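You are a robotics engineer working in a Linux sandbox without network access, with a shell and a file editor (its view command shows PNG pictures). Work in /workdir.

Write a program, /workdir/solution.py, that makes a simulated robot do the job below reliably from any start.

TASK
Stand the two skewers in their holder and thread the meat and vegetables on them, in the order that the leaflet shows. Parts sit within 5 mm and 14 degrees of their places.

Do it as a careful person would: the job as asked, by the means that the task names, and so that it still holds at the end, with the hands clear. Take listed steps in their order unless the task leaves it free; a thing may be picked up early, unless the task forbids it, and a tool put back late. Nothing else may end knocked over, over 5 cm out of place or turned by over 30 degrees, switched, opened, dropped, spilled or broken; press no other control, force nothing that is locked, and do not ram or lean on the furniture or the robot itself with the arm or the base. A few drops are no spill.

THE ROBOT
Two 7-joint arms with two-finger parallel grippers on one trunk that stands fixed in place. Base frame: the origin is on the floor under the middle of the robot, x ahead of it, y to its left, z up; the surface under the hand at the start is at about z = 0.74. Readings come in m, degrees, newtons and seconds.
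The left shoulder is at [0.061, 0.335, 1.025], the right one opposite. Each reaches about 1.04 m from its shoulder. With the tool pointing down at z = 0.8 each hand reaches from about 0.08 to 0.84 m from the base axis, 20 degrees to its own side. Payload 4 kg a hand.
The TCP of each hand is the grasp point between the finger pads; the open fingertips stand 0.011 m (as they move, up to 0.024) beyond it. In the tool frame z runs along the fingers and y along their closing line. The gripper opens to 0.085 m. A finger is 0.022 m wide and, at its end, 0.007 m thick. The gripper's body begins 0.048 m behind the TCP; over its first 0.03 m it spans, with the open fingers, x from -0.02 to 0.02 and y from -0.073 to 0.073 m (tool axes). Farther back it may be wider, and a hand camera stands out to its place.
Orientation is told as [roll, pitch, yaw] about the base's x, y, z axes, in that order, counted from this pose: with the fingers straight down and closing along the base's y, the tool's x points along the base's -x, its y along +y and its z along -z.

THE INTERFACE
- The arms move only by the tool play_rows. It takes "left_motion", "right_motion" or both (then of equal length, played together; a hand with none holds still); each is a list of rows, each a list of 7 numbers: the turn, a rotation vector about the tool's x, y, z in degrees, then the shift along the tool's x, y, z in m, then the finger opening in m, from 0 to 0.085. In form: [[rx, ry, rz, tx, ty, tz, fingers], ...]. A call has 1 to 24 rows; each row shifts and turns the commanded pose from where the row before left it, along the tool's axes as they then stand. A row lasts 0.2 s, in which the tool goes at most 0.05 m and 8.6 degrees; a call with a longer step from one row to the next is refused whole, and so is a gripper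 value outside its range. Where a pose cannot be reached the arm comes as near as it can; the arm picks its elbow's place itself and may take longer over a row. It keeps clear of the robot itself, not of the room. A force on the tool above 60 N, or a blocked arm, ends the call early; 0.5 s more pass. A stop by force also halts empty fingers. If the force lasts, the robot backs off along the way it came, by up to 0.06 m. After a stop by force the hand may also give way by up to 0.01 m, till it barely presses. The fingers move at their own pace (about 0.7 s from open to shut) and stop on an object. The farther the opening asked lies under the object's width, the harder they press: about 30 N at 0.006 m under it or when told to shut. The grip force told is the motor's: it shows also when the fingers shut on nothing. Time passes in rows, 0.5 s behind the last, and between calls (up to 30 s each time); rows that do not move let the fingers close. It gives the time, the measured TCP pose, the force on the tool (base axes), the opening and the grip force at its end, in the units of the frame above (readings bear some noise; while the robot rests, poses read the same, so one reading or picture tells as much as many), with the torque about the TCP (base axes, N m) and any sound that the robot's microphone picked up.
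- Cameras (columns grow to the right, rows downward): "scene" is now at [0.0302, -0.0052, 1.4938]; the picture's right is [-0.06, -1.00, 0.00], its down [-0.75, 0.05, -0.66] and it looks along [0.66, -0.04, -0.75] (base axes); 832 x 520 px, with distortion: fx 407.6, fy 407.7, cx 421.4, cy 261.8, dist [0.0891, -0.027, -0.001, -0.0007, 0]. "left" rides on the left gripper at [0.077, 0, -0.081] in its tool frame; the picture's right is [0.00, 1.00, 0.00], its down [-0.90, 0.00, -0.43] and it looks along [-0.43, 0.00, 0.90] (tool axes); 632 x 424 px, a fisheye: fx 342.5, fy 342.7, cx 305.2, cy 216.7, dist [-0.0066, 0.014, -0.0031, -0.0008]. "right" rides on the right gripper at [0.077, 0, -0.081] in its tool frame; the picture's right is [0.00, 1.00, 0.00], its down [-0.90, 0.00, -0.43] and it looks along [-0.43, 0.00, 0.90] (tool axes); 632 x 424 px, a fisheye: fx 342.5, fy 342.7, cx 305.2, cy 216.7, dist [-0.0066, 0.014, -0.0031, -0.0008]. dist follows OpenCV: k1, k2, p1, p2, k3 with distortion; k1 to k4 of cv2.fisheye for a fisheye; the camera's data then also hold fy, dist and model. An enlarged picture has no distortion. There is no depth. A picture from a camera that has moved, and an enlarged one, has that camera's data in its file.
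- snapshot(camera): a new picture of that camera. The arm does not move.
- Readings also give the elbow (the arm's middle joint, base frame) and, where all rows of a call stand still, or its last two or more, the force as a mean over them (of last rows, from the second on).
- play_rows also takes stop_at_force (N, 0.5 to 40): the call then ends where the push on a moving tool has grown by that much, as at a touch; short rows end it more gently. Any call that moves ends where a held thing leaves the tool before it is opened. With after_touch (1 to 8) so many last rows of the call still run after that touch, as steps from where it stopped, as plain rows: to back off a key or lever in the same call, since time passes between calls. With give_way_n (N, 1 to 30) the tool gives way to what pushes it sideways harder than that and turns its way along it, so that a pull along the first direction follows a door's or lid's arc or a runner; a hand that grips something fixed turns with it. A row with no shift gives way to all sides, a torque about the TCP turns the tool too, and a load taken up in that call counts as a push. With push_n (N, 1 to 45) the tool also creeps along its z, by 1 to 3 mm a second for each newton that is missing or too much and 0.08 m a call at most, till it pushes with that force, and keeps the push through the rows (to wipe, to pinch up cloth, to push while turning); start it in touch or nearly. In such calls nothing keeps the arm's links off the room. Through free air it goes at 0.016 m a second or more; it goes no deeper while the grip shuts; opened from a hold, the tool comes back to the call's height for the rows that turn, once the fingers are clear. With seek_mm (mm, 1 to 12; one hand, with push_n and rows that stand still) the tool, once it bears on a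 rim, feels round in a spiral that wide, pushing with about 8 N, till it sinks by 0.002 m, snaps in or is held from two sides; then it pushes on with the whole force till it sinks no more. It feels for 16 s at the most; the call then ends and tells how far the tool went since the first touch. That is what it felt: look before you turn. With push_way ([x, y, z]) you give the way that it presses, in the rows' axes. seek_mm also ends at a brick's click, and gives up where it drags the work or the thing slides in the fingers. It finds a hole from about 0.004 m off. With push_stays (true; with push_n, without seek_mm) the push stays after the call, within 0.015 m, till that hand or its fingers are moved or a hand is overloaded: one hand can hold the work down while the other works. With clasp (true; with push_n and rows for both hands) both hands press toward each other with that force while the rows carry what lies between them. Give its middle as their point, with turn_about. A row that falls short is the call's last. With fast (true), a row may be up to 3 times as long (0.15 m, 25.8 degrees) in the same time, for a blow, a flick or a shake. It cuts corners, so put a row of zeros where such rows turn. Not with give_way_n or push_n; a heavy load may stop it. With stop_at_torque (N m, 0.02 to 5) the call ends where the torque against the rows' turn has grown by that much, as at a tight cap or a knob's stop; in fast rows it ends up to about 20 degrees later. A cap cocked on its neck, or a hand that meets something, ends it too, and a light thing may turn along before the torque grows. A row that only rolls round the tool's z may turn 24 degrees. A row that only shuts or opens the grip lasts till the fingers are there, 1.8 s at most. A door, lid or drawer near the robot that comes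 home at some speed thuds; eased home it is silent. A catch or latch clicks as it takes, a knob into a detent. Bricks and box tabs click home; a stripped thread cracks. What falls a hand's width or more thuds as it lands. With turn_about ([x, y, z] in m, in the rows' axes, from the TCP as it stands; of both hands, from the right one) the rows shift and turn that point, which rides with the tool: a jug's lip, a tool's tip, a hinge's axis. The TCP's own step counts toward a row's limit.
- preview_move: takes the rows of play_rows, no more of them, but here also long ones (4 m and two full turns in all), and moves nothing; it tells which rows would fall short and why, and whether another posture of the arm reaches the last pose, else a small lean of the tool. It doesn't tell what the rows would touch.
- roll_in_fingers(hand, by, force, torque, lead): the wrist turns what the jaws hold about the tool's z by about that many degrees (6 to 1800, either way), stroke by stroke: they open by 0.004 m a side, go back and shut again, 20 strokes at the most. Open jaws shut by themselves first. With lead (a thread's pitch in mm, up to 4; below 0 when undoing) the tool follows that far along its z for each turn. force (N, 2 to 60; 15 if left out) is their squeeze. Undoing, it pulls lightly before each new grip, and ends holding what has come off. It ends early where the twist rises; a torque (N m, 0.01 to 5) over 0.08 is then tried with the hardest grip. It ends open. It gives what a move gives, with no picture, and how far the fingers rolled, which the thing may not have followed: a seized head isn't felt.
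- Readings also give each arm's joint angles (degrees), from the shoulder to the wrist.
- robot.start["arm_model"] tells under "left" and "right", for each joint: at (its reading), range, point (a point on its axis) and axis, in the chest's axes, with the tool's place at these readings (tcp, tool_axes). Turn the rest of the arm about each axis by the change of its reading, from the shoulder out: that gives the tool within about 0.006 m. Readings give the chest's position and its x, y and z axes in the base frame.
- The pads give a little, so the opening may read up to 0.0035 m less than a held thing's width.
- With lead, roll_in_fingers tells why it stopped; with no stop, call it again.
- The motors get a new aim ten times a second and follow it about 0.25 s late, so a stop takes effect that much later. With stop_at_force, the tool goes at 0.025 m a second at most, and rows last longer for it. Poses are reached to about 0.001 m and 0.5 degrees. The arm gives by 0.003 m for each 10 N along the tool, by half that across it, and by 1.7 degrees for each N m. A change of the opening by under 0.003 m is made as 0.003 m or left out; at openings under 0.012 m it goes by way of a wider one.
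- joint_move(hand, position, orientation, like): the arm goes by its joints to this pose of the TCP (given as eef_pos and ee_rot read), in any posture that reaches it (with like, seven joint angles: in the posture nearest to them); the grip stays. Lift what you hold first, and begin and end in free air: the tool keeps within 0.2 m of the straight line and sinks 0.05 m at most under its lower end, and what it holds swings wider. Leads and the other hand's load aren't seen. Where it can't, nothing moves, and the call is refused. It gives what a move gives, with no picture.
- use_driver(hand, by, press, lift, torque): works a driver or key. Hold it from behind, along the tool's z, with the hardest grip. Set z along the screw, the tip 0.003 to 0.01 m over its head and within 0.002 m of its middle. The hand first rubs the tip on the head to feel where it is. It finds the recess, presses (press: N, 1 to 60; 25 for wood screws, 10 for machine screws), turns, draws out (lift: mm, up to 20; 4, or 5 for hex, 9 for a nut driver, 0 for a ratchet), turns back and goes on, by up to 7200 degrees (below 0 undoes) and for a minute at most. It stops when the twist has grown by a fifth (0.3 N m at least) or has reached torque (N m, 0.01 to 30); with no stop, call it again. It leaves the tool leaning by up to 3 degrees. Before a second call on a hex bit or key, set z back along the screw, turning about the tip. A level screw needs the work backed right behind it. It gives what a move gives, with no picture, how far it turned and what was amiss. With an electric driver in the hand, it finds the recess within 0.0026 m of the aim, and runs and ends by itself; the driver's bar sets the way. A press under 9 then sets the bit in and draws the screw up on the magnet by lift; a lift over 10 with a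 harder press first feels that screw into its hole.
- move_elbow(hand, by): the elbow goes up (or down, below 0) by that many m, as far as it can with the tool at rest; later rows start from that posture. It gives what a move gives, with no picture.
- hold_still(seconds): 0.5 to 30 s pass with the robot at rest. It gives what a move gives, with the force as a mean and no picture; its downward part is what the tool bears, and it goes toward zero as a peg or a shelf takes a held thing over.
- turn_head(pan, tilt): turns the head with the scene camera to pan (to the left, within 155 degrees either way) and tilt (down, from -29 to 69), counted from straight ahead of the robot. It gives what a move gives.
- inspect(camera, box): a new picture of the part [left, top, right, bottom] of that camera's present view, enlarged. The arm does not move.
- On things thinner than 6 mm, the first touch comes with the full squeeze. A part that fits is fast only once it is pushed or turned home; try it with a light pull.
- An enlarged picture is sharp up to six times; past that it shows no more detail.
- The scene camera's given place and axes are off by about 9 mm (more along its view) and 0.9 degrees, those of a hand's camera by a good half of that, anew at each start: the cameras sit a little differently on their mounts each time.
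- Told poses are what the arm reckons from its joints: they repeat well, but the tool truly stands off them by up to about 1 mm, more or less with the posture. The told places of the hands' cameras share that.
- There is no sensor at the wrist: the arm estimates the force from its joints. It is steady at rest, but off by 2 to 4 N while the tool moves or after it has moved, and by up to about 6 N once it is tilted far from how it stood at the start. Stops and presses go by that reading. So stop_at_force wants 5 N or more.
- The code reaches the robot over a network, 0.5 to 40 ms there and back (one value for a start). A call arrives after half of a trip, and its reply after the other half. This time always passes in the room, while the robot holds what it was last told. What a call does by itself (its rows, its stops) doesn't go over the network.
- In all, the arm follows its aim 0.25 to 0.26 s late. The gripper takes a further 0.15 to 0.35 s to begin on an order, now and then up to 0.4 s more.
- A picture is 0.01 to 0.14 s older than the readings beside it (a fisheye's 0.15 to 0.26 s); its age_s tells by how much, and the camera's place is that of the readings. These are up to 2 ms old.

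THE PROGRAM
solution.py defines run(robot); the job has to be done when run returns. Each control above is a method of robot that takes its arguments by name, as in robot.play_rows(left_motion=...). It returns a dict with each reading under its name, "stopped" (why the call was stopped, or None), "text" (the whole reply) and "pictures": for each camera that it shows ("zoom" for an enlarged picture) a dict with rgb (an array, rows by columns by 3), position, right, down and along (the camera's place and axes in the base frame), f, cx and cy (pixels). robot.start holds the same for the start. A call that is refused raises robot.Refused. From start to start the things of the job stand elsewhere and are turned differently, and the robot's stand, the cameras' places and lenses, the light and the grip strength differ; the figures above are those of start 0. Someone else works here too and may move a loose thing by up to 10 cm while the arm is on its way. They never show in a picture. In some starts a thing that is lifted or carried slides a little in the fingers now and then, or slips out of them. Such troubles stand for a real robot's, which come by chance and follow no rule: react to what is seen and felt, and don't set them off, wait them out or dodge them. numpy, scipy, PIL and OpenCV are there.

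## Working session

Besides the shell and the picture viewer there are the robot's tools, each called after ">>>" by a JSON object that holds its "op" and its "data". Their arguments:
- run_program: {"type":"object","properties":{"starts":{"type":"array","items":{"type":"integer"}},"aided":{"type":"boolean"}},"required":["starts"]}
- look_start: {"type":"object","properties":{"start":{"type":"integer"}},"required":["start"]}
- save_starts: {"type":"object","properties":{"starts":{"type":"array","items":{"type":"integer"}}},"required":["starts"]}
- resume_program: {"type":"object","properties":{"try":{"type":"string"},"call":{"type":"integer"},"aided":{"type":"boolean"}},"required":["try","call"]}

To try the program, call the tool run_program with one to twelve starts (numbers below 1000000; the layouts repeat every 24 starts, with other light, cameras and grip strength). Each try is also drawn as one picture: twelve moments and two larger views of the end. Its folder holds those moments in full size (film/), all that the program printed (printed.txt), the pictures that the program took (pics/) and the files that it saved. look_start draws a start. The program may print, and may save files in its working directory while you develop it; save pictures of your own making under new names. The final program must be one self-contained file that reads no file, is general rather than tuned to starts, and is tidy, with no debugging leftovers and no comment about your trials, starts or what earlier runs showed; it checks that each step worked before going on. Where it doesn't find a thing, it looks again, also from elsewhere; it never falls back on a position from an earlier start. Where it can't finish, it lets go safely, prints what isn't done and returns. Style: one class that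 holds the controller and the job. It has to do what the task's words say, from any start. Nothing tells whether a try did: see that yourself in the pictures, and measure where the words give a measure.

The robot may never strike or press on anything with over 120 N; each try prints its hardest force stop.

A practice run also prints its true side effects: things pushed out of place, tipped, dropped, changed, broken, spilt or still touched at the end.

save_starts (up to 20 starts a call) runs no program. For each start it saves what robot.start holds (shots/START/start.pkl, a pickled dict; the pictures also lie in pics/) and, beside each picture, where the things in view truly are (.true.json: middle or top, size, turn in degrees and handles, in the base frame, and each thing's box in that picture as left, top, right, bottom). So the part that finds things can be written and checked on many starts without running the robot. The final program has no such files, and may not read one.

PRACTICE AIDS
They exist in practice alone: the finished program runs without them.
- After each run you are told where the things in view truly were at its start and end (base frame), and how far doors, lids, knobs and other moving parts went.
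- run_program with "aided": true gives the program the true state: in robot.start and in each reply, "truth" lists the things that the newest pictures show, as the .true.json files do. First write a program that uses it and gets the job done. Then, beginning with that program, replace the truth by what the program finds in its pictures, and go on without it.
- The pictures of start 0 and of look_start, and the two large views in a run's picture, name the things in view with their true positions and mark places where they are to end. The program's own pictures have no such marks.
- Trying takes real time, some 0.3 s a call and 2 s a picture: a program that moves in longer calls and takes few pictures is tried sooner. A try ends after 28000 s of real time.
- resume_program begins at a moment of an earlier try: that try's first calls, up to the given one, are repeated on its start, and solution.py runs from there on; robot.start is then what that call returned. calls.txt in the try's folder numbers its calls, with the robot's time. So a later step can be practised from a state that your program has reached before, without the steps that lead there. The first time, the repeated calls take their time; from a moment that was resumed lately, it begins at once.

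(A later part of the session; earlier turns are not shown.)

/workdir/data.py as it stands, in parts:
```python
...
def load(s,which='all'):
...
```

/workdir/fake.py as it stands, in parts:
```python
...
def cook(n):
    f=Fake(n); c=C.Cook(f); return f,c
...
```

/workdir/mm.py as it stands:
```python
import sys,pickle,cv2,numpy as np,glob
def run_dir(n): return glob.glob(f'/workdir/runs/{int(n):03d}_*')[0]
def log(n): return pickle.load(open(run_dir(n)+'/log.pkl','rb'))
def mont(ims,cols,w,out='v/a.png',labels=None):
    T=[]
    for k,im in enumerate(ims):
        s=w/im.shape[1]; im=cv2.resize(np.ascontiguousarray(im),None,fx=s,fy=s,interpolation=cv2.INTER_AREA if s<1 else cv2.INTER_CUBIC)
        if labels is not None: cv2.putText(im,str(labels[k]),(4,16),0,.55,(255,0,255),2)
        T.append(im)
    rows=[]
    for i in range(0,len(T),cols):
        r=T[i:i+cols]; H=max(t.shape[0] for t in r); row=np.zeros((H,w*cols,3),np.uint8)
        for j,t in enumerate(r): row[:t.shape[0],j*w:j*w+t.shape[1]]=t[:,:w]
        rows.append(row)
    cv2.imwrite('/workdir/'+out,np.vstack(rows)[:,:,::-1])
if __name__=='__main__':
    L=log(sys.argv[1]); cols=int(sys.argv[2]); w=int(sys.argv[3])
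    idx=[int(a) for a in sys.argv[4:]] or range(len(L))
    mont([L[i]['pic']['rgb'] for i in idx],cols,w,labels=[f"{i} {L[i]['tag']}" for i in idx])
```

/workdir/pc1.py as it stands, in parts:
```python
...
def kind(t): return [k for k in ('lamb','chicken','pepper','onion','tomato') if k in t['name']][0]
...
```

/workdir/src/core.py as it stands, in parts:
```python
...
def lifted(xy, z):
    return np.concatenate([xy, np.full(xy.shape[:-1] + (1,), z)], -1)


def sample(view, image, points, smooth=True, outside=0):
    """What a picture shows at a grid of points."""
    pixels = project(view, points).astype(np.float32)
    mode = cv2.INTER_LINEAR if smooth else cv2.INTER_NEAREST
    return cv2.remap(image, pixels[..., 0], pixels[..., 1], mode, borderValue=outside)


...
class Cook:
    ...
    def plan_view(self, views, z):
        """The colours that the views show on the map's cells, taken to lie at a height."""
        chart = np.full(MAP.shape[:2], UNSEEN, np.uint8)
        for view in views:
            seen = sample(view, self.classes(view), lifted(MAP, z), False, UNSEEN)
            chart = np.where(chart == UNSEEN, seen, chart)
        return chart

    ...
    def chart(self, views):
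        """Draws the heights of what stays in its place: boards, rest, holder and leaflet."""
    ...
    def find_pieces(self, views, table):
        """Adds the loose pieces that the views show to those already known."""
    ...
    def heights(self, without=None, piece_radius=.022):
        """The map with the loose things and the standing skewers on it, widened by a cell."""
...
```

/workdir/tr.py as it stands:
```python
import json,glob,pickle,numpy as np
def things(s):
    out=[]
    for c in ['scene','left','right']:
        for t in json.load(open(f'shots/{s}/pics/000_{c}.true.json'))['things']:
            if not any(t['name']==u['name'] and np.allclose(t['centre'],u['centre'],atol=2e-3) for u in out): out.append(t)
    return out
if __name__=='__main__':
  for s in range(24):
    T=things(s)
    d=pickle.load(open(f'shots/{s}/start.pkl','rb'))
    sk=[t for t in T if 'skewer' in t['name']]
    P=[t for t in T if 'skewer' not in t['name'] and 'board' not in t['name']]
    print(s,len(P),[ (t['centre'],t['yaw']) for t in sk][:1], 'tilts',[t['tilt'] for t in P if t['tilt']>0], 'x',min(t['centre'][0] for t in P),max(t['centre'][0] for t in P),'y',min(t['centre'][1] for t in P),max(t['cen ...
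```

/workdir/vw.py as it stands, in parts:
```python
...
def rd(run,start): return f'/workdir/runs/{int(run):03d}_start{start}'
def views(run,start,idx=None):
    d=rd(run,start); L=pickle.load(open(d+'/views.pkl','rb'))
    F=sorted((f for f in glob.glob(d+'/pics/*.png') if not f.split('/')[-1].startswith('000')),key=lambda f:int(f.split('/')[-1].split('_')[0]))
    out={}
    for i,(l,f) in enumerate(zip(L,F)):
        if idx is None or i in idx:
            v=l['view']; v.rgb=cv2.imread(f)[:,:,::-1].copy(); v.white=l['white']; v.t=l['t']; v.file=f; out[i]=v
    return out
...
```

```bash
cd /workdir && cat src/devwrap.py && cat b.sh tb.sh vw.py t5.py ed.py
```

```text
# ======================= dev wrapper (not part of the final program) =======================
import contextlib as _cl, pickle as _pk, time as _tm, traceback as _tb, copy as _cp, builtins as _bi
np.set_printoptions(suppress=True, precision=4, linewidth=200)
_LOG = []; _T0 = _tm.time(); _OPT = {}
def _fmt(v):
    if isinstance(v, SimpleNamespace):
        return '{' + ' '.join('%s=%s' % (k, _fmt(x)) for k, x in vars(v).items() if k in ('kind', 'centre', 'flat', 'hand', 'pose', 'hold', 'width', 'cost', 'put_tilt', 'middle', 'way', 'socket', 'camera') and not (k == 'centre' and hasattr(v, 'rgb'))) + (' tilt=%.0f yaw=%.0f' % (angle(v.axes[:, 2], UP), bearing(v.axes[:, 0])) if hasattr(v, 'kind') and v.axes is not None else '') + '}'
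    if isinstance(v, np.ndarray):
        if v.shape == (6,): return '[%.1f %.1f %.1f|%.0f %.0f %.0f]' % (*(v[:3] * 1e3), *v[3:])
        return '[' + ' '.join('%.1f' % x for x in v.ravel() * 1e3) + ']' if v.size <= 3 else 'arr'
    if isinstance(v, (list, tuple)): return '(' + ', '.join(_fmt(x) for x in v[:12]) + ')'
    return '%.4f' % v if isinstance(v, float) else str(v)
def _wrap(name, after=None, before=True):
    f = getattr(Cook, name)
    def g(self, *a, **k):
        if before: print('%.0f/%.0f > %s' % (self.now['t'], _tm.time() - _T0, name), *[_fmt(x) for x in a])
        r = f(self, *a, **k)
        if after: after(self, r, *a, **k)
        return r
    setattr(Cook, name, g)
def _truth(self, name, near):
    T = [t for t in getattr(self, '_tr', None) or [] if name in t['name']]
    if not T: return ''
    t = min(T, key=lambda t: np.linalg.norm(np.array(t['centre']) - near)); return 'TRUE %s err %s yaw %s tilt %s' % (t['centre'], _fmt(near - t['centre']), t['yaw'], t['tilt'])
def _pic(self, r, *a, **k):
    v = _cp.copy(r); v.rgb = None; v.classes = None; _LOG.append(dict(view=v, t=self.now['t'], white=self.whites.get(r.camera)))
    print('   pic', len(_LOG) - 1, r.camera, r.rgb.shape[:2])
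def _mv(self, r, hand, way, touch=None, step=.045):
    e = self.pose(hand) - way[-1]; n = self.now
    extra = [l for l in n['text'].split('\n') if not l.startswith(('t:', 'left_', 'right_', 'chest', 'head')) and 'allow a turn' not in l and not l.startswith('stop')]
    print('   mv %.0f' % n['t'], hand[0], len(way), _fmt(way[-1]), 'err', _fmt(e[:3]), 'q', np.round(self.joints(hand)).astype(int), 'ey %.2f' % n[hand + '_elbow'][1], 'g %.1f %.1f' % (n[hand + '_grip_width'] * 1e3, n[hand + '_grip_force']), 'STOP' if n['stopped'] else '')
def _play(self, r, hand, rows, **k):
    n = self.now
    if n['stopped'] or any(w in n['text'] for w in ('out of reach', 'leant', 'thud', 'sound')): print('   !!', [l[:110] for l in n['text'].split('\n') if not l.startswith(('t:', 'left_', 'right_', 'chest', 'head')) and 'allow a turn' not in l], 'F', n[hand + '_wrist_force'])
_wrap('snapshot', _pic, False); _wrap('zoom', _pic, False); _wrap('move', _mv, False); _wrap('play', _play, False)
_wrap('fingers', lambda s, r, h, *o: print('   fingers', h[0], _fmt(o), s.now[h + '_grip_width'], s.now[h + '_grip_force']), False)
_wrap('raise_elbow', lambda s, r, h: 'elbow' in s._last and print('   elbow %.0f' % s.now['t'], h, np.round(s.joints(h)).astype(int), s.now[h + '_elbow']), False)
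_wrap('prepare', lambda s, r: print('  holder', s.holder, s.sockets, {c: _fmt(m[0] - (0 if c == 'scene' else CAMERA_PLACE)) for c, m in s.mounts.items()}, s.whites))
_wrap('survey', lambda s, r, w: print('  ', ' '.join('%s%s' % (p.kind[:2], np.round(p.centre[:2] * 1e3).astype(int)) for p in s.pieces), _fmt(s.skewers)))
_wrap('examine', lambda s, r, p: print('  ', _fmt(p), _truth(s, p.kind, p.centre)))
_wrap('examine_skewer', lambda s, r, k: print('  ', _fmt(k), _fmt(r), _truth(s, 'beech', k.middle + k.way * (LENGTH - HANDLE) / 2)))
for _n in ('plan_move', 'plan_skewer', 'skewer_in_hand'): _wrap(_n, lambda s, r, *a: print('  %.0f ->' % (_tm.time() - _T0), _fmt(r)))
_wrap('slot_in_hand', lambda s, r, h, k, e: print('   slot', _fmt(r), 'change', _fmt(r - e), _truth(s, k, s.pose(h)[:3] + axes(s.pose(h)) @ r - UP * FOOD[k][0][2])), False)
_wrap('find_blade', lambda s, r, h: print('  blade', _fmt(s.blades[h]), 'vs socket', _fmt(s.blades[h] - s.sockets[h])))
_go = Cook.go
def _g(self, hand, goal, opening=None, then=()):
    t = _tm.time(); _go(self, hand, goal, opening, then)
_raise = Cook.raise_elbow
def _r(self, hand): self._last = ''; _raise(self, hand)
Cook.raise_elbow = _r
_wrap('untwist', lambda s, r, h: print('   untwisted %.0f' % s.now['t'], np.round(s.joints(h)).astype(int), _fmt(s.pose(h))))
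_wrap('share', lambda s, r, *a: print('   share %.2f' % r), False)
for _n in ('take', 'put', 'thread', 'stand', 'insert', 'recover'): _wrap(_n)
_stripe = stripe; _STR = []
def stripe(view, start, end, widths, span):
    r = _stripe(view, start, end, widths, span)
    if len(widths) > 2: print('   stripe %.3f' % r[0], _fmt(r[1] - (start + end) / 2))
    else: _STR.append(r[0])
    if len(_STR) == 18: print('   stripes %.2f %.2f' % (max(_STR[::2]), max(_STR[1::2]))); _STR.clear()
    return r
class _Spy:
    def __init__(s, robot): s.r = robot; s.start = robot.start; s.Refused = robot.Refused; s.cook = None
    def __getattr__(s, n):
        f = getattr(s.r, n)
        def g(**k):
            r = f(**k); s.cook._last = n
            if n in ('snapshot', 'inspect') and r.get('truth'): s.cook._tr = r['truth']
            return r
        return g
_persist = Cook.persist
def _p(self, done, step, *a):
    if _OPT.get('stop') and _OPT['stop'](self): return False
    def st(*a):
        d = {k: v for k, v in vars(self).items() if k not in ('robot', 'now', 'lenses')}; d['now'] = {k: v for k, v in self.now.items() if k != 'pictures'}
        d['lenses'] = {c: {**p, 'rgb': np.zeros(p['rgb'].shape[:2] + (0,), np.uint8)} for c, p in self.lenses.items()}; d['ground'] = None
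        _STATES.append(_pk.dumps(d))
        try: step(*a)
        except RuntimeError as e: _TROUBLE.append('%.0f %s' % (self.now['t'], e)); print('TROUBLE', end=' '); raise
    return _persist(self, done, st, *a)
Cook.persist = _p; _TROUBLE = []; _STATES = []
def run(robot):
    spy = _Spy(robot); c = spy.cook = Cook(spy); err = ''
    with open('out.txt', 'w', buffering=1) as f, _cl.redirect_stdout(f):
        try: c.run()
        except BaseException: err = _tb.format_exc(); print(err)
        finally: _pk.dump(_LOG, open('views.pkl', 'wb')); _pk.dump(_STATES, open('states.pkl', 'wb'))
    print('t %.0f real %.0f pics %d' % (c.now['t'], _tm.time() - _T0, len(_LOG)), 'standing', len(c.standing), 'threaded', [len(v) for v in c.threaded.values()], _TROUBLE[:14], err[-400:])
#!/bin/bash
# dev build: core + logging wrapper + optional extra line
cat src/core.py src/devwrap.py > solution.py; echo "$1" >> solution.py; python3 -c "import ast;ast.parse(open('solution.py').read())"
#!/bin/bash
# tb.sh run start [before] : context of troubles
grep -v "   pic\|   elbow" runs/$(printf %03d $1)_start$2/out.txt | grep -B${3:-8} -A${4:-0} "TROUBLE" | sed 's/ err \[[^]]*\] q \[[^]]*\] ey [-0-9.]*//; s/; the commanded pose.*//' | cut -c1-${5:-190}
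import sys,pickle,glob,cv2,numpy as np
sys.path.insert(0,'/workdir/src')
from mm import mont
np.set_printoptions(suppress=True,precision=4,linewidth=200)
def rd(run,start): return f'/workdir/runs/{int(run):03d}_start{start}'
def views(run,start,idx=None):
    d=rd(run,start); L=pickle.load(open(d+'/views.pkl','rb'))
    F=sorted((f for f in glob.glob(d+'/pics/*.png') if not f.split('/')[-1].startswith('000')),key=lambda f:int(f.split('/')[-1].split('_')[0]))
    out={}
    for i,(l,f) in enumerate(zip(L,F)):
        if idx is None or i in idx:
            v=l['view']; v.rgb=cv2.imread(f)[:,:,::-1].copy(); v.white=l['white']; v.t=l['t']; v.file=f; out[i]=v
    return out
if __name__=='__main__':
    run,start,cols,w=sys.argv[1:5]; idx=[int(a) for a in sys.argv[5:]]
    V=views(run,start,idx); mont([V[i].rgb for i in idx],int(cols),int(w),labels=idx)
from vw import *
from fake import *
V=views(11,1,[17,18,34,35,37,43])
f,c=cook(1); c.holder=np.array([.7194,-.0507,.385]); c.whites={'scene':V[17].white,'left':V[34].white}
S=[V[17],V[18]]; tb=c.chart(S); c.find_pieces(S,tb); print([(p.kind[:2],p.centre[:2]) for p in c.pieces])
st=C.stripe; L=[]
C.stripe=lambda *a:(L.append(st(*a)[0]),st(*a))[1]
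c.find_skewers(S,tb); print(c.skewers,np.round(L,2)); C.stripe=st
sk=c.skewers[0] if c.skewers[0].middle[0]>.58 else c.skewers[1]
ends=[sk.middle+sk.way*a for a in (-.026,.026)]
ss=[c.silhouette(V[i],('handle','chicken'),ends,.022,.55) for i in (34,35)]
print(c.fit_handle(ss,sk.middle,sk.way,np.eye(3)))
for i,pose,point,way in ((37,[.7102,.0269,.8955,116,0,78],[0,0,.0207],[.9783,0,-.2072]),(43,[.7129,.0216,.8973,116,0,68],[0,0,.0167],[.9262,0,-.3771])):
    pose,point,way=map(np.array,(pose,point,way)); c.pose=lambda h:pose; c.zoom=lambda *a:V[i]
    fh=C.Cook.fit_handle; c.fit_handle=lambda *a:(print('fit',(fh(*a)[0]-a[1])*1e3,C.angle(fh(*a)[1],a[2])),fh(*a))[1]
    print(c.skewer_in_hand('left',point,way))
im=np.clip((c.heights()-.738)*6000,0,255).astype(np.uint8)[::-1,::-1]; cv2.imwrite('v/a.png',np.vstack([im,(tb*255).astype(np.uint8)[::-1,::-1]]))
class Ed:
    def __init__(e,p='/workdir/src/core.py'): e.p=p; e.s=open(p).read()
    def rep(e,a,b,new):
        assert e.s.count(a)==1,(e.s.count(a),a)
        i=e.s.index(a); j=e.s.index(b,i+1); e.s=e.s[:i]+new+e.s[j:]
    def sub(e,a,b):
        assert e.s.count(a)==1,(e.s.count(a),a); e.s=e.s.replace(a,b)
    def __enter__(e): return e
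    def __exit__(e,t,*a):
        if t is None:
            import ast; ast.parse(e.s); open(e.p,'w').write(e.s)
```

```bash
cd /workdir && sed -n 695,706p src/core.py; echo ......; sed -n 1212,1272p src/core.py
```

```text
            score = score + fftconvolve(edges, ring / np.abs(ring).sum(), 'valid').real
        if score.max() < 3 * score.std():
            raise RuntimeError('a socket is not to be seen')
        return guess + (np.array(np.unravel_index(score.argmax(), score.shape)) - 55) * step

    def table_views(self):
        for hand in SIDE:
            self.park(hand)
        halves = [lattice((.47, y, TABLE), (.97, y + .58, TABLE), 1) for y in self.holder[1] + np.array([0, -.58])]
        return [self.zoom('scene', corners, .015) for corners in halves]

    def prepare(self):
......
                normals = tangents(seen.view, seen.outline, 48, seen.within)
                butts.append((seen.view.place, normals[normals @ direction < -.4]))
            change = least_squares(misses, change, args=(sides, butts), loss=loss).x
        return changed(change)

    @staticmethod
    def skewer_hands(skewer):
        """The hands, first the one that reaches a skewer best, leaning toward its tip."""
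        return sorted(SIDE, key=lambda hand: np.linalg.norm(skewer.middle + skewer.way * .2 - SHOULDER[hand]))

    def examine_skewer(self, skewer):
        """Looks at a lying skewer from both sides; gives the point on its blade to take it by."""
        hand = self.skewer_hands(skewer)[self.failures % 3 // 2]
        across = np.cross(UP, skewer.way)
        ends = [skewer.middle + skewer.way * along for along in (-HANDLE / 2, HANDLE / 2, .09)]
        offsets = [across * a + skewer.way * b + UP * .18 for a, b in ((.07, 0), (-.07, 0), (0, .03), (.04, -.05), (-.04, .05))]
        sights = []
        for _ in self.viewpoints(hand, skewer.middle + skewer.way * .03, offsets):
            sights.append(self.silhouette(self.zoom(hand, ends, .028), ('handle', 'chicken'), ends[:2], .022, .55))
            if len(sights) == 2:
                break
        else:
            raise RuntimeError('there is no way to look at the skewer')
        middle, way = self.fit_handle(sights, skewer.middle, skewer.way, np.eye(3))
        point = middle + way * (GRIP_AT - HANDLE / 2)
        found = [self.blade_near(seen.view, point, way) for seen in sights]
        point = crossing([s.view.place for s in sights], [unit(p - s.view.place) for p, s in zip(found, sights)])
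        skewer.middle, skewer.way = middle, unit(point - middle)
        return point

    @staticmethod
    def blade_near(view, point, way):
        strength, found = stripe(view, point - way * .014, point + way * .014, np.arange(.0025, .007, .0005), .005)
        if strength < .4:
            raise RuntimeError('the blade is not where it was')
        return found

    def hanging(self, socket, yaw, point, way, height):
        """The pose at which a held skewer (point and way in the tool's frame) stands over a socket."""
        pose = np.r_[0, 0, 0, yaw, 0, np.degrees(np.arctan2(way[0], -way[2]))]
        pose[:3] = lifted(self.sockets[socket], height + GRIP_AT) - axes(pose) @ point
        return pose

    def inserting(self, hand, socket, point, way, by_edges=True):
        """The poses over a socket and in it at which the blade's wide side lies along the holder."""
        yaw = 180 + self.holder[2] - (0 if by_edges else 90 * SIDE[hand])
        return [self.hanging(socket, yaw, point, way, height) for height in (RIM + .02, PLATE)]

    def plan_skewer(self, skewer, point):
        """Chooses hand, socket and grasp, and a pose at which the scene camera sees the hanging skewer."""
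        heights = self.heights(skewer)
        jobs = [(hand, socket) for hand in self.skewer_hands(skewer) for socket in (OTHER[hand], hand)
                if socket not in self.standing]
        for (hand, socket), (tilt, depth) in product(jobs, ((-20, .008), (-20, .005), (-10, .004), (-3, .003))):
            yaw = near_turn(bearing(skewer.way) + 180, self.easy_yaw(hand, point))
            pose = np.r_[point, yaw, 0, tilt]
            pose[:3] -= axes(pose)[:, 2] * (fingertip(BLADE_WIDE) - depth)
            if not self.comfortable(hand, pose) or clearance(heights, pose, gripper(.024, BLADE_WIDE)) < .0015:
                continue
            held_at, way = (point - pose[:3]) @ axes(pose), skewer.way @ axes(pose)
            along = held_at + np.outer(np.arange(-GRIP_AT, LENGTH - GRIP_AT, .012), way)
```

```bash
cd /workdir && ls runs/012_start0; grep -n "survey\|   pic" runs/012_start0/out.txt | head -60; ./tb.sh 12 0 3 | head -80
```

```text
calls.txt
film
film.png
out.txt
pics
printed.txt
solution.py
states.pkl
views.pkl
5:   pic 0 scene (520, 832)
6:   pic 1 scene (520, 832)
8:   pic 2 scene (518, 832)
9:   pic 3 scene (518, 832)
11:   pic 4 left (424, 632)
13:   pic 5 left (424, 632)
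15:   pic 6 left (424, 632)
17:   pic 7 left (424, 632)
19:   pic 8 left (424, 632)
21:   pic 9 left (424, 632)
24:   pic 10 right (424, 632)
26:   pic 11 right (424, 632)
28:   pic 12 right (424, 632)
30:   pic 13 right (424, 632)
32:   pic 14 right (424, 632)
34:   pic 15 right (424, 632)
36:   pic 16 scene (518, 832)
37:   pic 17 scene (518, 832)
38:   pic 18 scene (518, 832)
40:59/93 > survey skewer
42:   pic 19 scene (518, 832)
43:   pic 20 scene (518, 832)
49:   pic 21 right (632, 632)
51:   pic 22 right (632, 632)
58:   pic 23 right (632, 632)
71:95/142 > survey skewer
73:   pic 24 scene (518, 832)
74:   pic 25 scene (518, 832)
81:   pic 26 right (632, 632)
83:   pic 27 right (632, 632)
91:   pic 28 left (632, 632)
101:129/192 > survey skewer
103:   pic 29 scene (518, 832)
104:   pic 30 scene (518, 832)
111:   pic 31 left (632, 632)
113:   pic 32 left (632, 632)
120:   pic 33 left (632, 632)
128:154/228 > survey skewer
130:   pic 34 scene (518, 832)
131:   pic 35 scene (518, 832)
138:   pic 36 left (632, 632)
140:   pic 37 left (632, 632)
148:   pic 38 right (632, 632)
159:190/281 > survey skewer
161:   pic 39 scene (518, 832)
162:   pic 40 scene (518, 832)
169:   pic 41 right (632, 632)
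171:   pic 42 right (632, 632)
176:200/297 > survey skewer
178:   pic 43 scene (518, 832)
179:   pic 44 scene (518, 832)
185:   pic 45 left (632, 632)
187:   pic 46 left (632, 632)
194:   pic 47 left (632, 632)
197:214/320 > survey skewer
199:   pic 48 scene (518, 832)
200:   pic 49 scene (518, 832)
207:   pic 50 right (632, 632)
209:   pic 51 right (632, 632)
217:   pic 52 right (632, 632)
   fingers l (0.0331, 0.0282) 0.0292 1.9
   fingers l (0.0314, 0.0270) 0.0289 4.0
   !! ['stopped in row 4 (left hand): the held thing left the tool
TROUBLE what the left hand carried slipped out
--
   mv 200 r 1 [753.0 -153.7 820.8|192 22 40] g 85.3 0.1 
   {kind=chicken centre=[866.4 -162.8 771.9] flat=False tilt=23 yaw=89} TRUE [0.694, 0.128, 0.765] err [172.4 -290.8 6.9] yaw -167.0 tilt 0
200/296 > plan_move {kind=chicken centre=[866.4 -162.8 771.9] flat=False tilt=23 yaw=89} right
TROUBLE there is no way to move the chicken
--
210/313 > take {kind=lamb centre=[873.9 -68.3 771.9] flat=False tilt=15 yaw=54} {hand=left pose=[865.9 -59.6 781.7|144 14 68] width=0.0340 hold=0.0060 put_tilt=65.0000 cost=3.7560}
   fingers l (0.0430) 0.0435 0.1
   mv 214 l 1 [872.1 -50.9 825.4|144 14 68] g 43.5 0.1 
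TROUBLE the lamb has moved
--
   mv 233 r 1 [555.5 -88.7 776.1|90 0 -20] g 24.3 0.1 
   fingers r (0) 0.0059 28.5
   !! ['stopped in row 4 (right hand): the held thing left the tool
TROUBLE what the right hand carried slipped out
--
   mv 294 r 3 [858.4 -291.5 877.0|191 0 26] g 85.3 0.1 
   {kind=chicken centre=[875.5 -174.0 773.0] flat=False tilt=28 yaw=78} TRUE [0.694, 0.128, 0.765] err [181.5 -302.0 8.0] yaw -167.0 tilt 0
294/448 > plan_move {kind=chicken centre=[875.5 -174.0 773.0] flat=False tilt=28 yaw=78} right
TROUBLE there is no way to move the chicken
--
   fingers l (0.0850) 0.0853 0.0
   mv 303 l 1 [815.0 -32.0 820.2|155 -6 46] g 85.3 0.1 
   mv 305 l 1 [841.0 20.6 839.3|155 32 39] g 85.3 0.1 
TROUBLE the lamb is not where it was
--
314/487 > take {kind=chicken centre=[873.1 -170.3 772.5] flat=False tilt=28 yaw=70} {hand=right pose=[864.6 -170.9 780.9|188 4 45] width=0.0385 hold=0.0110 put_tilt=65.0000 cost=10.8589}
   fingers r (0.0475) 0.0473 0.2
   mv 318 r 1 [864.1 -167.5 825.7|188 4 45] g 47.3 0.0 
TROUBLE the chicken has moved
```

```bash
cd /workdir && cat > t6.py <<'E'
from vw import *
from fake import *
import sys
run,start=int(sys.argv[1]),int(sys.argv[2]); idx=[int(a) for a in sys.argv[3:]]
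V=views(run,start,idx)
f,c=cook(start%24)
st=pickle.load(open(rd(run,start)+'/states.pkl','rb')); d=pickle.loads(st[1]); c.holder=d['holder']; c.whites=d['whites']
S=[V[i] for i in idx]; tb=c.chart(S); c.find_pieces(S,tb); print([(p.kind[:2],np.round(p.centre[:2]*1e3)) for p in c.pieces])
low=c.plan_view(S,C.TABLE)
pal=np.zeros((256,3),np.uint8); pal[:11]=[(200,200,200),(230,200,150),(60,90,200),(150,110,80),(110,70,40),(240,180,100),(255,230,0),(170,50,70),(255,60,0),(0,160,0),(190,120,220)]
im=np.clip((c.heights()-.738)*6000,0,255).astype(np.uint8)
flat=np.max([C.sample(v,v.rgb,C.lifted(C.MAP,C.TABLE)) for v in S],0)
out=np.vstack([flat[::-1,::-1],pal[low][::-1,::-1],np.dstack([im,im,np.maximum(im,tb*100)]).astype(np.uint8)[::-1,::-1]])
cv2.imwrite('v/a.png',out[:,:,::-1])
E
python3 t6.py 12 0 39 40
```

```text
[('la', array([630., 121.])), ('la', array([888., -68.])), ('la', array([ 776., -282.])), ('la', array([ 757., -147.])), ('la', array([920., -70.])), ('ch', array([636., 273.])), ('ch', array([648., 353.])), ('ch', array([697., 130.])), ('ch', array([ 871., -159.])), ('pe', array([ 760., -374.])), ('pe', array([ 637., -423.])), ('on', array([ 549., -261.])), ('to', array([ 592., -320.]))]
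```

View /workdir/v/a.png

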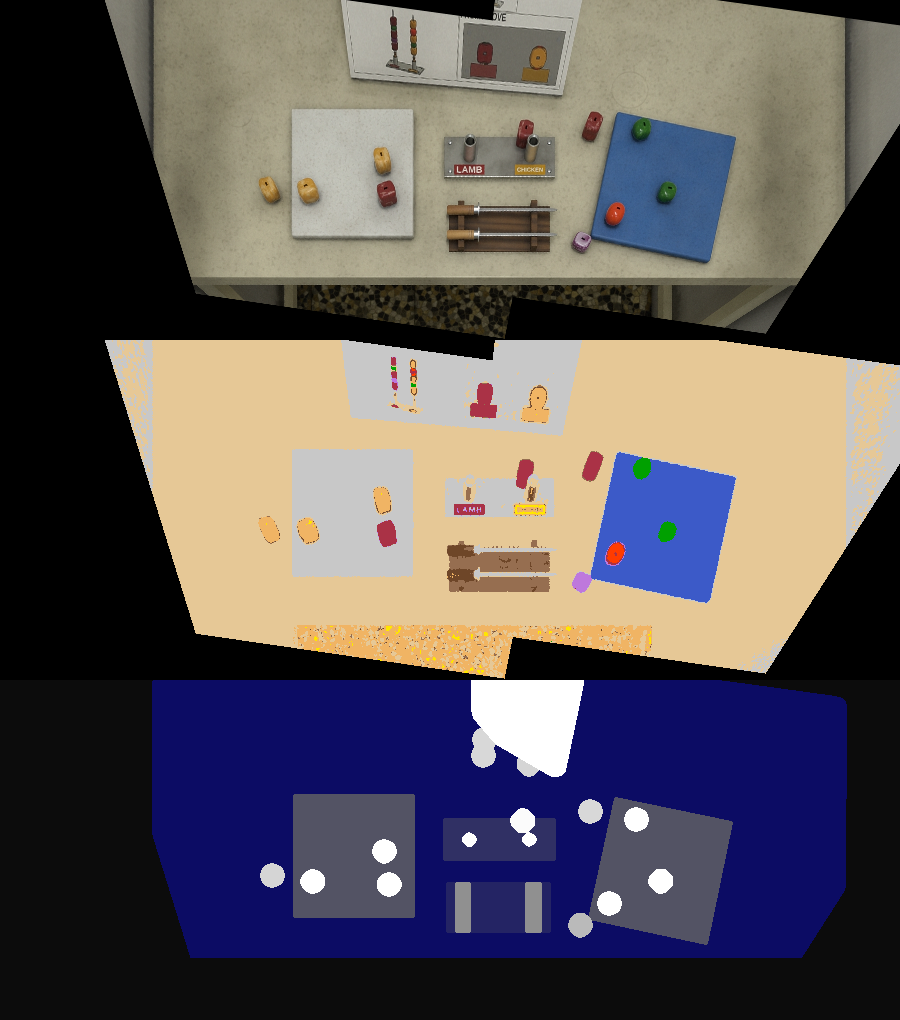

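```bash
cd /workdir && for s in 0 1 4 7; do echo == $s; grep -c "> take\|> stand" runs/012_start$s/out.txt; grep "held thing left" runs/012_start$s/out.txt | wc -l; done; grep -v "   pic\|   elbow" runs/012_start4/out.txt | sed 's/ err \[[^]]*\] q \[[^]]*\] ey [-0-9.]*//; s/; the commanded pose.*//' | cut -c1-200 | grep -n "take\|fingers\|!!\|TROUBLE\|slot\|TRUE" | tail -150
```

```text
== 0
9
3
== 1
10
0
== 4
27
15
== 7
12
7
350:   fingers l (0.0339, 0.0290) 0.0295 25.5
351:   slot [1.2 0.6 12.8] change [0.0 0.4 0.0] TRUE [0.629, 0.139, 0.761] err [-0.2 -0.8 -0.0] yaw 156.0 tilt 0
352:   !! ['stopped in row 3 (left hand): the held thing left the tool
353:TROUBLE what the left hand carried slipped out
359:   fingers l (0.0850) 0.0851 0.0
362:   {kind=onion centre=[628.6 139.0 761.0] flat=True tilt=0 yaw=154} TRUE [0.629, 0.139, 0.761] err [-0.4 -0.0 -0.0] yaw 154.0 tilt 0
364:553/911 > take {kind=onion centre=[628.6 139.0 761.0] flat=True tilt=0 yaw=154} {hand=left pose=[618.6 143.9 775.4|154 0 60] width=0.0304 hold=0.0040}
365:   fingers l (0.0394) 0.0396 0.1
368:   fingers l (0.0307) 0.0308 0.1
369:   fingers l (0.0339, 0.0290) 0.0301 1.5
370:   fingers l (0.0322, 0.0277) 0.0301 4.6
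371:   slot [1.0 0.5 11.8] change [-0.2 1.4 -0.4] TRUE [0.628, 0.138, 0.761] err [-0.5 -0.0 -0.0] yaw 152.0 tilt 0
378:   slot [1.4 0.5 12.3] change [0.3 0.0 0.6] TRUE [0.72, -0.041, 0.973] err [-0.1 -0.3 0.3] yaw 89.0 tilt 0
380:   slot [1.3 0.5 12.3] change [0.3 0.0 0.6] TRUE [0.72, -0.04, 0.964] err [0.1 -0.4 0.0] yaw 89.0 tilt 0
382:   slot [1.1 0.5 11.9] change [0.1 -0.1 0.1] TRUE [0.719, -0.04, 0.955] err [0.1 0.2 0.3] yaw 89.0 tilt 0
384:   fingers l (0.0474) 0.0472 0.1
386:   fingers l (0.0600) 0.0599 0.0
396:   fingers r (0.0850) 0.0848 0.0
399:   {kind=pepper centre=[650.1 -399.9 762.0] flat=True tilt=0 yaw=20} TRUE [0.65, -0.399, 0.762] err [0.1 -0.9 -0.0] yaw 19.0 tilt 0
401:608/1009 > take {kind=pepper centre=[650.1 -399.9 762.0] flat=True tilt=0 yaw=20} {hand=right pose=[639.8 -403.7 775.4|200 0 60] width=0.0322 hold=0.0049}
402:   fingers r (0.0412) 0.0412 0.1
406:   fingers r (0.0325) 0.0324 0.2
407:   !! ['stopped in row 1 (right hand): the held thing left the tool
408:   fingers r (0.0357, 0.0308) 0.0347 1.3
409:   fingers r (0.0340, 0.0294) 0.0317 6.6
410:   slot [2.7 0.7 12.2] change [0.2 0.9 0.3] TRUE [0.651, -0.4, 0.762] err [0.0 -0.6 -0.0] yaw 19.0 tilt 0
417:   slot [3.1 0.7 12.9] change [0.4 0.0 0.7] TRUE [0.72, -0.159, 0.974] err [0.7 0.3 -0.0] yaw 89.0 tilt 0
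418:TROUBLE the pepper has slid in the fingers
424:   fingers r (0.0442) 0.0439 0.1
433:   fingers r (0.0850) 0.0851 0.1
436:   {kind=pepper centre=[701.1 -333.9 762.0] flat=True tilt=0 yaw=53} TRUE [0.701, -0.333, 0.762] err [0.1 -0.9 -0.0] yaw 52.0 tilt 0
439:662/1098 > take {kind=pepper centre=[701.1 -333.9 762.0] flat=True tilt=0 yaw=53} {hand=right pose=[698.4 -332.0 779.8|143 -0 15] width=0.0308 hold=0.0057 put_tilt=15.0000 cost=0.4034}
440:   fingers r (0.0398) 0.04 0.1
443:   fingers r (0.0311) 0.0308 0.1
444:   fingers r (0.0343, 0.0294) 0.0304 1.0
445:   fingers r (0.0326, 0.0279) 0.0301 6.2
450:   fingers r (0.0428) 0.0432 0.0
456:   fingers r (0.0850) 0.0851 0.0
459:   {kind=pepper centre=[590.8 -441.1 762.0] flat=True tilt=0 yaw=44} TRUE [0.591, -0.441, 0.762] err [-0.2 -0.1 -0.0] yaw -135.0 tilt 0
461:703/1167 > take {kind=pepper centre=[590.8 -441.1 762.0] flat=True tilt=0 yaw=44} {hand=right pose=[582.9 -448.7 775.4|224 0 60] width=0.0322 hold=0.0049}
462:   fingers r (0.0412) 0.0409 0.0
466:   fingers r (0.0325) 0.0328 0.0
467:   fingers r (0.0357, 0.0308) 0.0311 24.9
468:   slot [2.1 0.6 11.4] change [0.0 0.4 0.0] TRUE [0.592, -0.441, 0.762] err [-0.3 -0.6 -0.0] yaw -136.0 tilt 1
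469:   !! ['stopped in row 3 (right hand): the held thing left the tool
470:TROUBLE what the right hand carried slipped out
476:   fingers r (0.0850) 0.0851 0.0
479:   {kind=pepper centre=[651.1 -400.7 762.0] flat=True tilt=0 yaw=19} TRUE [0.651, -0.4, 0.762] err [0.1 -0.7 -0.0] yaw 18.0 tilt 0
482:732/1217 > take {kind=pepper centre=[651.1 -400.7 762.0] flat=True tilt=0 yaw=19} {hand=right pose=[653.6 -399.9 779.4|199 -0 -12] width=0.0322 hold=0.0061 put_tilt=-12.0000 cost=0.7299}
483:   fingers r (0.0412) 0.0412 0.0
486:   fingers r (0.0325) 0.032 0.1
487:   fingers r (0.0357, 0.0308) 0.0308 23.6
488:   !! ['stopped in row 2 (right hand): the held thing left the tool
489:TROUBLE what the right hand carried slipped out
495:   fingers r (0.0850) 0.0851 0.1
498:   {kind=pepper centre=[590.8 -440.8 762.0] flat=True tilt=0 yaw=37} TRUE [0.591, -0.441, 0.762] err [-0.2 0.2 -0.0] yaw -140.0 tilt 0
502:757/1260 > take {kind=pepper centre=[590.8 -440.8 762.0] flat=True tilt=0 yaw=37} {hand=right pose=[588.8 -438.2 779.8|127 -0 15] width=0.0308 hold=0.0057 put_tilt=15.0000 cost=0.2785}
503:   fingers r (0.0398) 0.0403 0.1
506:   fingers r (0.0311) 0.0311 0.1
507:   fingers r (0.0343, 0.0294) 0.0304 1.4
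508:   fingers r (0.0326, 0.0281) 0.0301 4.2
513:   fingers r (0.0428) 0.0425 0.1
519:   fingers r (0.0850) 0.0848 0.1
522:   {kind=pepper centre=[650.9 -402.0 762.0] flat=True tilt=0 yaw=19} TRUE [0.651, -0.402, 0.762] err [-0.1 -0.0 -0.0] yaw 18.0 tilt 0
525:797/1327 > take {kind=pepper centre=[650.9 -402.0 762.0] flat=True tilt=0 yaw=19} {hand=right pose=[650.9 -402.0 777.7|199 -0 0] width=0.0322 hold=0.0080 put_tilt=0.0000 cost=0.5766}
526:   fingers r (0.0412) 0.0412 0.0
529:   fingers r (0.0325) 0.0324 0.0
530:   fingers r (0.0357, 0.0308) 0.032 2.5
531:   fingers r (0.0340, 0.0298) 0.0304 25.8
532:   !! ['stopped in row 2 (right hand): the held thing left the tool
533:TROUBLE what the right hand carried slipped out
539:   fingers r (0.0850) 0.0851 0.0
542:   {kind=pepper centre=[651.5 -403.1 762.0] flat=True tilt=0 yaw=17} TRUE [0.651, -0.403, 0.762] err [0.5 -0.1 -0.0] yaw 17.0 tilt 0
545:822/1368 > take {kind=pepper centre=[651.5 -403.1 762.0] flat=True tilt=0 yaw=17} {hand=right pose=[651.5 -403.1 777.7|197 -0 0] width=0.0322 hold=0.0080 put_tilt=0.0000 cost=0.4518}
546:   fingers r (0.0412) 0.0412 0.1
549:   fingers r (0.0325) 0.032 0.1
550:   !! ['stopped in row 1 (right hand): the held thing left the tool
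551:   fingers r (0.0357, 0.0308) 0.0353 1.9
552:   fingers r (0.0340, 0.0296) 0.032 3.2
553:   fingers r (0.0328, 0.0289) 0.0311 6.4
558:   fingers r (0.0442) 0.0445 0.0
564:   fingers r (0.0850) 0.0851 0.1
567:   {kind=pepper centre=[589.6 -420.6 762.0] flat=True tilt=0 yaw=47} TRUE [0.59, -0.42, 0.762] err [-0.4 -0.6 -0.0] yaw 47.0 tilt 0
569:863/1430 > take {kind=pepper centre=[589.6 -420.6 762.0] flat=True tilt=0 yaw=47} {hand=right pose=[582.0 -428.6 775.4|227 0 60] width=0.0322 hold=0.0049}
570:   fingers r (0.0412) 0.0416 0.0
578:   fingers r (0.0325) 0.0324 0.1
579:   fingers r (0.0357, 0.0308) 0.032 2.4
580:   fingers r (0.0340, 0.0298) 0.032 4.1
581:   slot [2.9 0.6 11.0] change [-0.1 -0.1 -0.1] TRUE [0.59, -0.42, 0.762] err [0.2 -1.0 -0.0] yaw 46.0 tilt 0
588:   slot [3.4 0.6 11.7] change [0.4 0.0 0.7] TRUE [0.72, -0.159, 0.975] err [1.3 0.6 -0.2] yaw 89.0 tilt 0
589:TROUBLE the pepper has slid in the fingers
595:   fingers r (0.0442) 0.0439 0.0
601:   fingers l (0.0850) 0.0851 0.0
604:   {kind=pepper centre=[588.4 138.4 762.0] flat=True tilt=0 yaw=67} TRUE [0.589, 0.139, 0.762] err [-0.6 -0.6 -0.0] yaw -111.0 tilt 0
606:919/1519 > take {kind=pepper centre=[588.4 138.4 762.0] flat=True tilt=0 yaw=67} {hand=right pose=[584.2 128.3 775.4|247 0 60] width=0.0322 hold=0.0049}
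608:   fingers r (0.0412) 0.0412 0.0
611:   fingers r (0.0325) 0.0324 0.1
612:   !! ['stopped in row 1 (right hand): the held thing left the tool
613:   fingers r (0.0357, 0.0308) 0.032 2.5
614:   fingers r (0.0340, 0.0298) 0.032 4.1
615:   slot [2.8 0.8 11.2] change [0.4 1.0 0.8] TRUE [0.59, 0.139, 0.762] err [0.7 -0.6 -0.0] yaw -112.0 tilt 0
622:   slot [3.2 0.8 11.9] change [0.4 -0.0 0.6] TRUE [0.72, -0.158, 0.973] err [0.6 0.3 0.5] yaw -89.0 tilt 0
623:TROUBLE the pepper has slid in the fingers
629:   fingers r (0.0442) 0.0445 0.0
635:   fingers r (0.0850) 0.0848 0.0
638:   {kind=pepper centre=[589.3 -420.0 762.0] flat=True tilt=0 yaw=46} TRUE [0.59, -0.42, 0.762] err [-0.7 -0.0 -0.0] yaw 46.0 tilt 0
640:967/1602 > take {kind=pepper centre=[589.3 -420.0 762.0] flat=True tilt=0 yaw=46} {hand=right pose=[581.6 -427.9 775.4|226 0 60] width=0.0322 hold=0.0049}
641:   fingers r (0.0412) 0.0409 0.0
645:   fingers r (0.0325) 0.0328 0.2
646:   !! ['stopped in row 1 (right hand): the held thing left the tool
647:   fingers r (0.0357, 0.0308) 0.0344 1.8
648:   fingers r (0.0340, 0.0296) 0.0317 4.2
649:   slot [2.2 0.7 11.7] change [0.5 0.6 0.9] TRUE [0.591, -0.419, 0.762] err [-0.1 -0.8 -0.0] yaw 45.0 tilt 0
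656:   slot [2.6 0.7 12.4] change [0.4 -0.1 0.7] TRUE [0.72, -0.159, 0.974] err [0.7 0.5 -0.1] yaw 89.0 tilt 0
657:TROUBLE the pepper has slid in the fingers
663:   fingers r (0.0442) 0.0445 0.0
669:   fingers r (0.0850) 0.0851 0.0
672:   {kind=pepper centre=[590.4 -419.2 762.0] flat=True tilt=0 yaw=44} TRUE [0.591, -0.419, 0.762] err [-0.6 -0.2 -0.0] yaw 43.0 tilt 0
674:1017/1686 > take {kind=pepper centre=[590.4 -419.2 762.0] flat=True tilt=0 yaw=44} {hand=right pose=[582.5 -426.8 775.4|224 0 60] width=0.0322 hold=0.0049}
675:   fingers r (0.0412) 0.0412 0.1
678:   fingers r (0.0325) 0.0324 0.0
679:   fingers r (0.0357, 0.0308) 0.0317 9.5
680:   slot [2.8 0.7 10.9] change [0.1 0.3 0.1] TRUE [0.591, -0.419, 0.762] err [0.6 -0.9 -0.0] yaw 43.0 tilt 0
681:   !! ['stopped in row 3 (right hand): the held thing left the tool
682:TROUBLE what the right hand carried slipped out
688:   fingers r (0.0850) 0.0851 0.0
691:   {kind=pepper centre=[588.9 -416.3 762.0] flat=True tilt=0 yaw=38} TRUE [0.589, -0.416, 0.762] err [-0.1 -0.3 -0.0] yaw 39.0 tilt 0
695:1044/1731 > take {kind=pepper centre=[588.9 -416.3 762.0] flat=True tilt=0 yaw=38} {hand=right pose=[585.8 -412.4 777.8|308 0 0] width=0.0308 hold=0.0060 put_tilt=0.0000 cost=1.3957}
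696:   fingers r (0.0398) 0.04 0.2
699:   fingers r (0.0311) 0.0308 0.1
700:   fingers r (0.0343, 0.0294) 0.0304 0.1
701:   fingers r (0.0326, 0.0277) 0.0295 5.9
706:   fingers r (0.0428) 0.0432 0.2
712:   fingers r (0.0850) 0.0851 0.1
715:   {kind=pepper centre=[651.0 -422.6 762.0] flat=True tilt=0 yaw=21} TRUE [0.651, -0.422, 0.762] err [0.0 -0.6 -0.0] yaw -160.0 tilt 0
717:1084/1794 > take {kind=pepper centre=[651.0 -422.6 762.0] flat=True tilt=0 yaw=21} {hand=right pose=[640.8 -426.6 775.4|201 0 60] width=0.0322 hold=0.0049}
718:   fingers r (0.0412) 0.0412 0.0
722:   fingers r (0.0325) 0.0324 0.0
723:   fingers r (0.0357, 0.0308) 0.0308 24.5
724:   slot [2.6 0.7 11.5] change [0.0 1.0 0.1] TRUE [0.651, -0.423, 0.762] err [0.5 -0.3 -0.0] yaw -160.0 tilt 0
725:   !! ['stopped in row 4 (right hand): the held thing left the tool
726:TROUBLE what the right hand carried slipped out
737:   {kind=pepper centre=[589.7 137.8 762.0] flat=True tilt=0 yaw=65} TRUE [0.59, 0.138, 0.762] err [-0.3 -0.2 -0.0] yaw -113.0 tilt 0
739:1116/1835 > take {kind=pepper centre=[589.7 137.8 762.0] flat=True tilt=0 yaw=65} {hand=right pose=[585.1 127.9 775.4|245 0 60] width=0.0322 hold=0.0049}
741:   fingers r (0.0412) 0.0409 0.1
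744:   fingers r (0.0325) 0.0328 0.1
745:   fingers r (0.0357, 0.0308) 0.0311 24.8
746:   slot [3.4 0.7 12.1] change [0.2 0.4 0.4] TRUE [0.591, 0.138, 0.762] err [0.1 -0.2 -0.0] yaw -113.0 tilt 0
747:   !! ['stopped in row 3 (right hand): the held thing left the tool
748:TROUBLE what the right hand carried slipped out
```

```bash
cd /workdir && grep -v "   pic\|   elbow" runs/012_start4/out.txt | sed 's/ err \[[^]]*\] q \[[^]]*\] ey [-0-9.]*//' | cut -c1-220 | sed -n '344,358p;400,430p;461,475p;482,494p'; head -5 runs/012_start4/calls.txt; grep -n "left the tool" runs/012_start4/calls.txt | head
```

```text
531/871 > thread {kind=onion centre=[628.6 138.7 761.0] flat=True tilt=0 yaw=156} {hand=left pose=[618.5 143.3 775.4|156 0 60] width=0.0304 hold=0.0040}
531/871 > take {kind=onion centre=[628.6 138.7 761.0] flat=True tilt=0 yaw=156} {hand=left pose=[618.5 143.3 775.4|156 0 60] width=0.0304 hold=0.0040}
   fingers l (0.0394) 0.04 0.0
   mv 536 l 1 [618.5 143.3 820.4|156 0 60] g 40.0 0.0 
   mv 539 l 1 [618.9 143.1 775.4|156 0 60] g 40.0 0.1 
   fingers l (0.0307) 0.0311 0.1
   fingers l (0.0339, 0.0290) 0.0295 25.5
   slot [1.2 0.6 12.8] change [0.0 0.4 0.0] TRUE [0.629, 0.139, 0.761] err [-0.2 -0.8 -0.0] yaw 156.0 tilt 0
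   !! ['stopped in row 3 (left hand): the held thing left the tool; the commanded pose is now the measured one'] F [-3.7, -3.6, -0.3]
TROUBLE what the left hand carried slipped out
543/891 > recover
543/891 > survey onion
   mv 546 l 1 [670.0 329.9 1050.0|180 0 22] g 29.2 0.1 
   la[ 635 -324] la[628 256] ch[703 213] ch[668 339] pe[ 652 -400] pe[ 702 -333] on[629 139] to[ 736 -408] ()
546/899 > examine {kind=onion centre=[628.5 139.0 761.0]}
608/1009 > thread {kind=pepper centre=[650.1 -399.9 762.0] flat=True tilt=0 yaw=20} {hand=right pose=[639.8 -403.7 775.4|200 0 60] width=0.0322 hold=0.0049}
608/1009 > take {kind=pepper centre=[650.1 -399.9 762.0] flat=True tilt=0 yaw=20} {hand=right pose=[639.8 -403.7 775.4|200 0 60] width=0.0322 hold=0.0049}
   fingers r (0.0412) 0.0412 0.1
   mv 612 r 1 [603.0 -420.4 837.2|187 -13 39] g 41.2 0.0 
   mv 618 r 1 [639.8 -403.7 820.4|200 0 60] g 41.2 0.0 
   mv 621 r 1 [640.1 -403.6 775.4|200 0 60] g 41.2 0.1 
   fingers r (0.0325) 0.0324 0.2
   !! ['stopped in row 1 (right hand): the held thing left the tool; the commanded pose is now the measured one'] F [-0.3, -2.1, -0.5]
   fingers r (0.0357, 0.0308) 0.0347 1.3
   fingers r (0.0340, 0.0294) 0.0317 6.6
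   slot [2.7 0.7 12.2] change [0.2 0.9 0.3] TRUE [0.651, -0.4, 0.762] err [0.0 -0.6 -0.0] yaw 19.0 tilt 0
   mv 630 r 1 [639.6 -404.1 820.7|200 -0 60] g 31.7 6.2 
   mv 634 r 2 [720.4 -171.0 1013.7|270 0 60] g 31.7 6.6 
   mv 635 r 1 [720.4 -171.0 987.7|270 0 60] g 31.7 5.8 
   mv 636 r 1 [720.4 -171.0 987.7|270 0 60] g 31.7 6.3 
   mv 637 r 1 [720.4 -171.0 987.7|270 0 60] g 31.7 5.5 
   mv 638 r 1 [720.4 -171.0 987.7|270 0 60] g 31.7 6.0 
   slot [3.1 0.7 12.9] change [0.4 0.0 0.7] TRUE [0.72, -0.159, 0.974] err [0.7 0.3 -0.0] yaw 89.0 tilt 0
TROUBLE the pepper has slid in the fingers
638/1057 > recover
   mv 640 r 1 [720.0 -171.4 1012.7|270 0 60] g 31.7 6.2 
640/1059 > put right [639.6 -404.0 776.7|200 -0 60]
   mv 644 r 2 [639.6 -404.1 821.7|200 -0 60] g 31.7 5.5 
   mv 646 r 1 [639.6 -404.0 776.7|200 -0 60] g 31.7 6.1 
   fingers r (0.0442) 0.0439 0.1
   mv 649 r 1 [639.8 -404.5 821.9|200 -0 60] g 43.9 0.1 
649/1073 > survey pepper
649/1073 > untwist right
   mv 651 r 1 [709.3 -328.8 1119.5|180 0 60] g 43.9 0.0 
   untwisted 653 [  2  15   2 105  17   0 -17] [709.4 -328.6 1119.9|180 0 60]
   mv 656 r 1 [670.0 -530.1 1050.0|180 0 22] g 43.9 0.0 
703/1167 > take {kind=pepper centre=[590.8 -441.1 762.0] flat=True tilt=0 yaw=44} {hand=right pose=[582.9 -448.7 775.4|224 0 60] width=0.0322 hold=0.0049}
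   fingers r (0.0412) 0.0409 0.0
   mv 707 r 1 [508.0 -457.7 890.1|196 -8 45] g 40.9 0.1 
   mv 713 r 1 [582.9 -448.7 820.4|224 0 60] g 40.9 0.0 
   mv 716 r 1 [583.5 -448.9 775.4|224 0 60] g 40.9 0.0 
   fingers r (0.0325) 0.0328 0.0
   fingers r (0.0357, 0.0308) 0.0311 24.9
   slot [2.1 0.6 11.4] change [0.0 0.4 0.0] TRUE [0.592, -0.441, 0.762] err [-0.3 -0.6 -0.0] yaw -136.0 tilt 1
   !! ['stopped in row 3 (right hand): the held thing left the tool; the commanded pose is now the measured one'] F [-0.9, -1.6, -2.5]
TROUBLE what the right hand carried slipped out
720/1195 > recover
720/1195 > survey pepper
   mv 723 r 1 [670.0 -530.1 1050.0|180 0 22] g 30.8 0.1 
   la[ 635 -324] la[628 256] ch[703 213] ch[679 344] pe[ 653 -401] pe[ 592 -441] to[ 737 -409] ()
725/1205 > examine {kind=pepper centre=[652.9 -400.7 762.0]}
732/1217 > take {kind=pepper centre=[651.1 -400.7 762.0] flat=True tilt=0 yaw=19} {hand=right pose=[653.6 -399.9 779.4|199 -0 -12] width=0.0322 hold=0.0061 put_tilt=-12.0000 cost=0.7299}
   fingers r (0.0412) 0.0412 0.0
   mv 737 r 1 [653.6 -399.9 824.4|199 -0 -12] g 41.2 0.0 
   mv 740 r 1 [653.8 -400.1 779.4|199 -0 -12] g 41.2 0.1 
   fingers r (0.0325) 0.032 0.1
   fingers r (0.0357, 0.0308) 0.0308 23.6
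   !! ['stopped in row 2 (right hand): the held thing left the tool; the commanded pose is now the measured one'] F [1.3, 0.9, 2.2]
TROUBLE what the right hand carried slipped out
744/1236 > recover
744/1236 > survey pepper
   mv 747 r 1 [670.0 -530.1 1050.0|180 0 22] g 30.8 0.0 
   la[ 635 -324] la[628 256] ch[703 213] ch[679 344] pe[ 653 -402] pe[ 593 -441] to[ 737 -408] ()
747/1243 > examine {kind=pepper centre=[592.5 -441.2 762.0]}
1 2.6 s move_elbow
2 8.1 s play_rows
3 9.3 s play_rows
4 14.7 s play_rows
5 15.8 s play_rows
```

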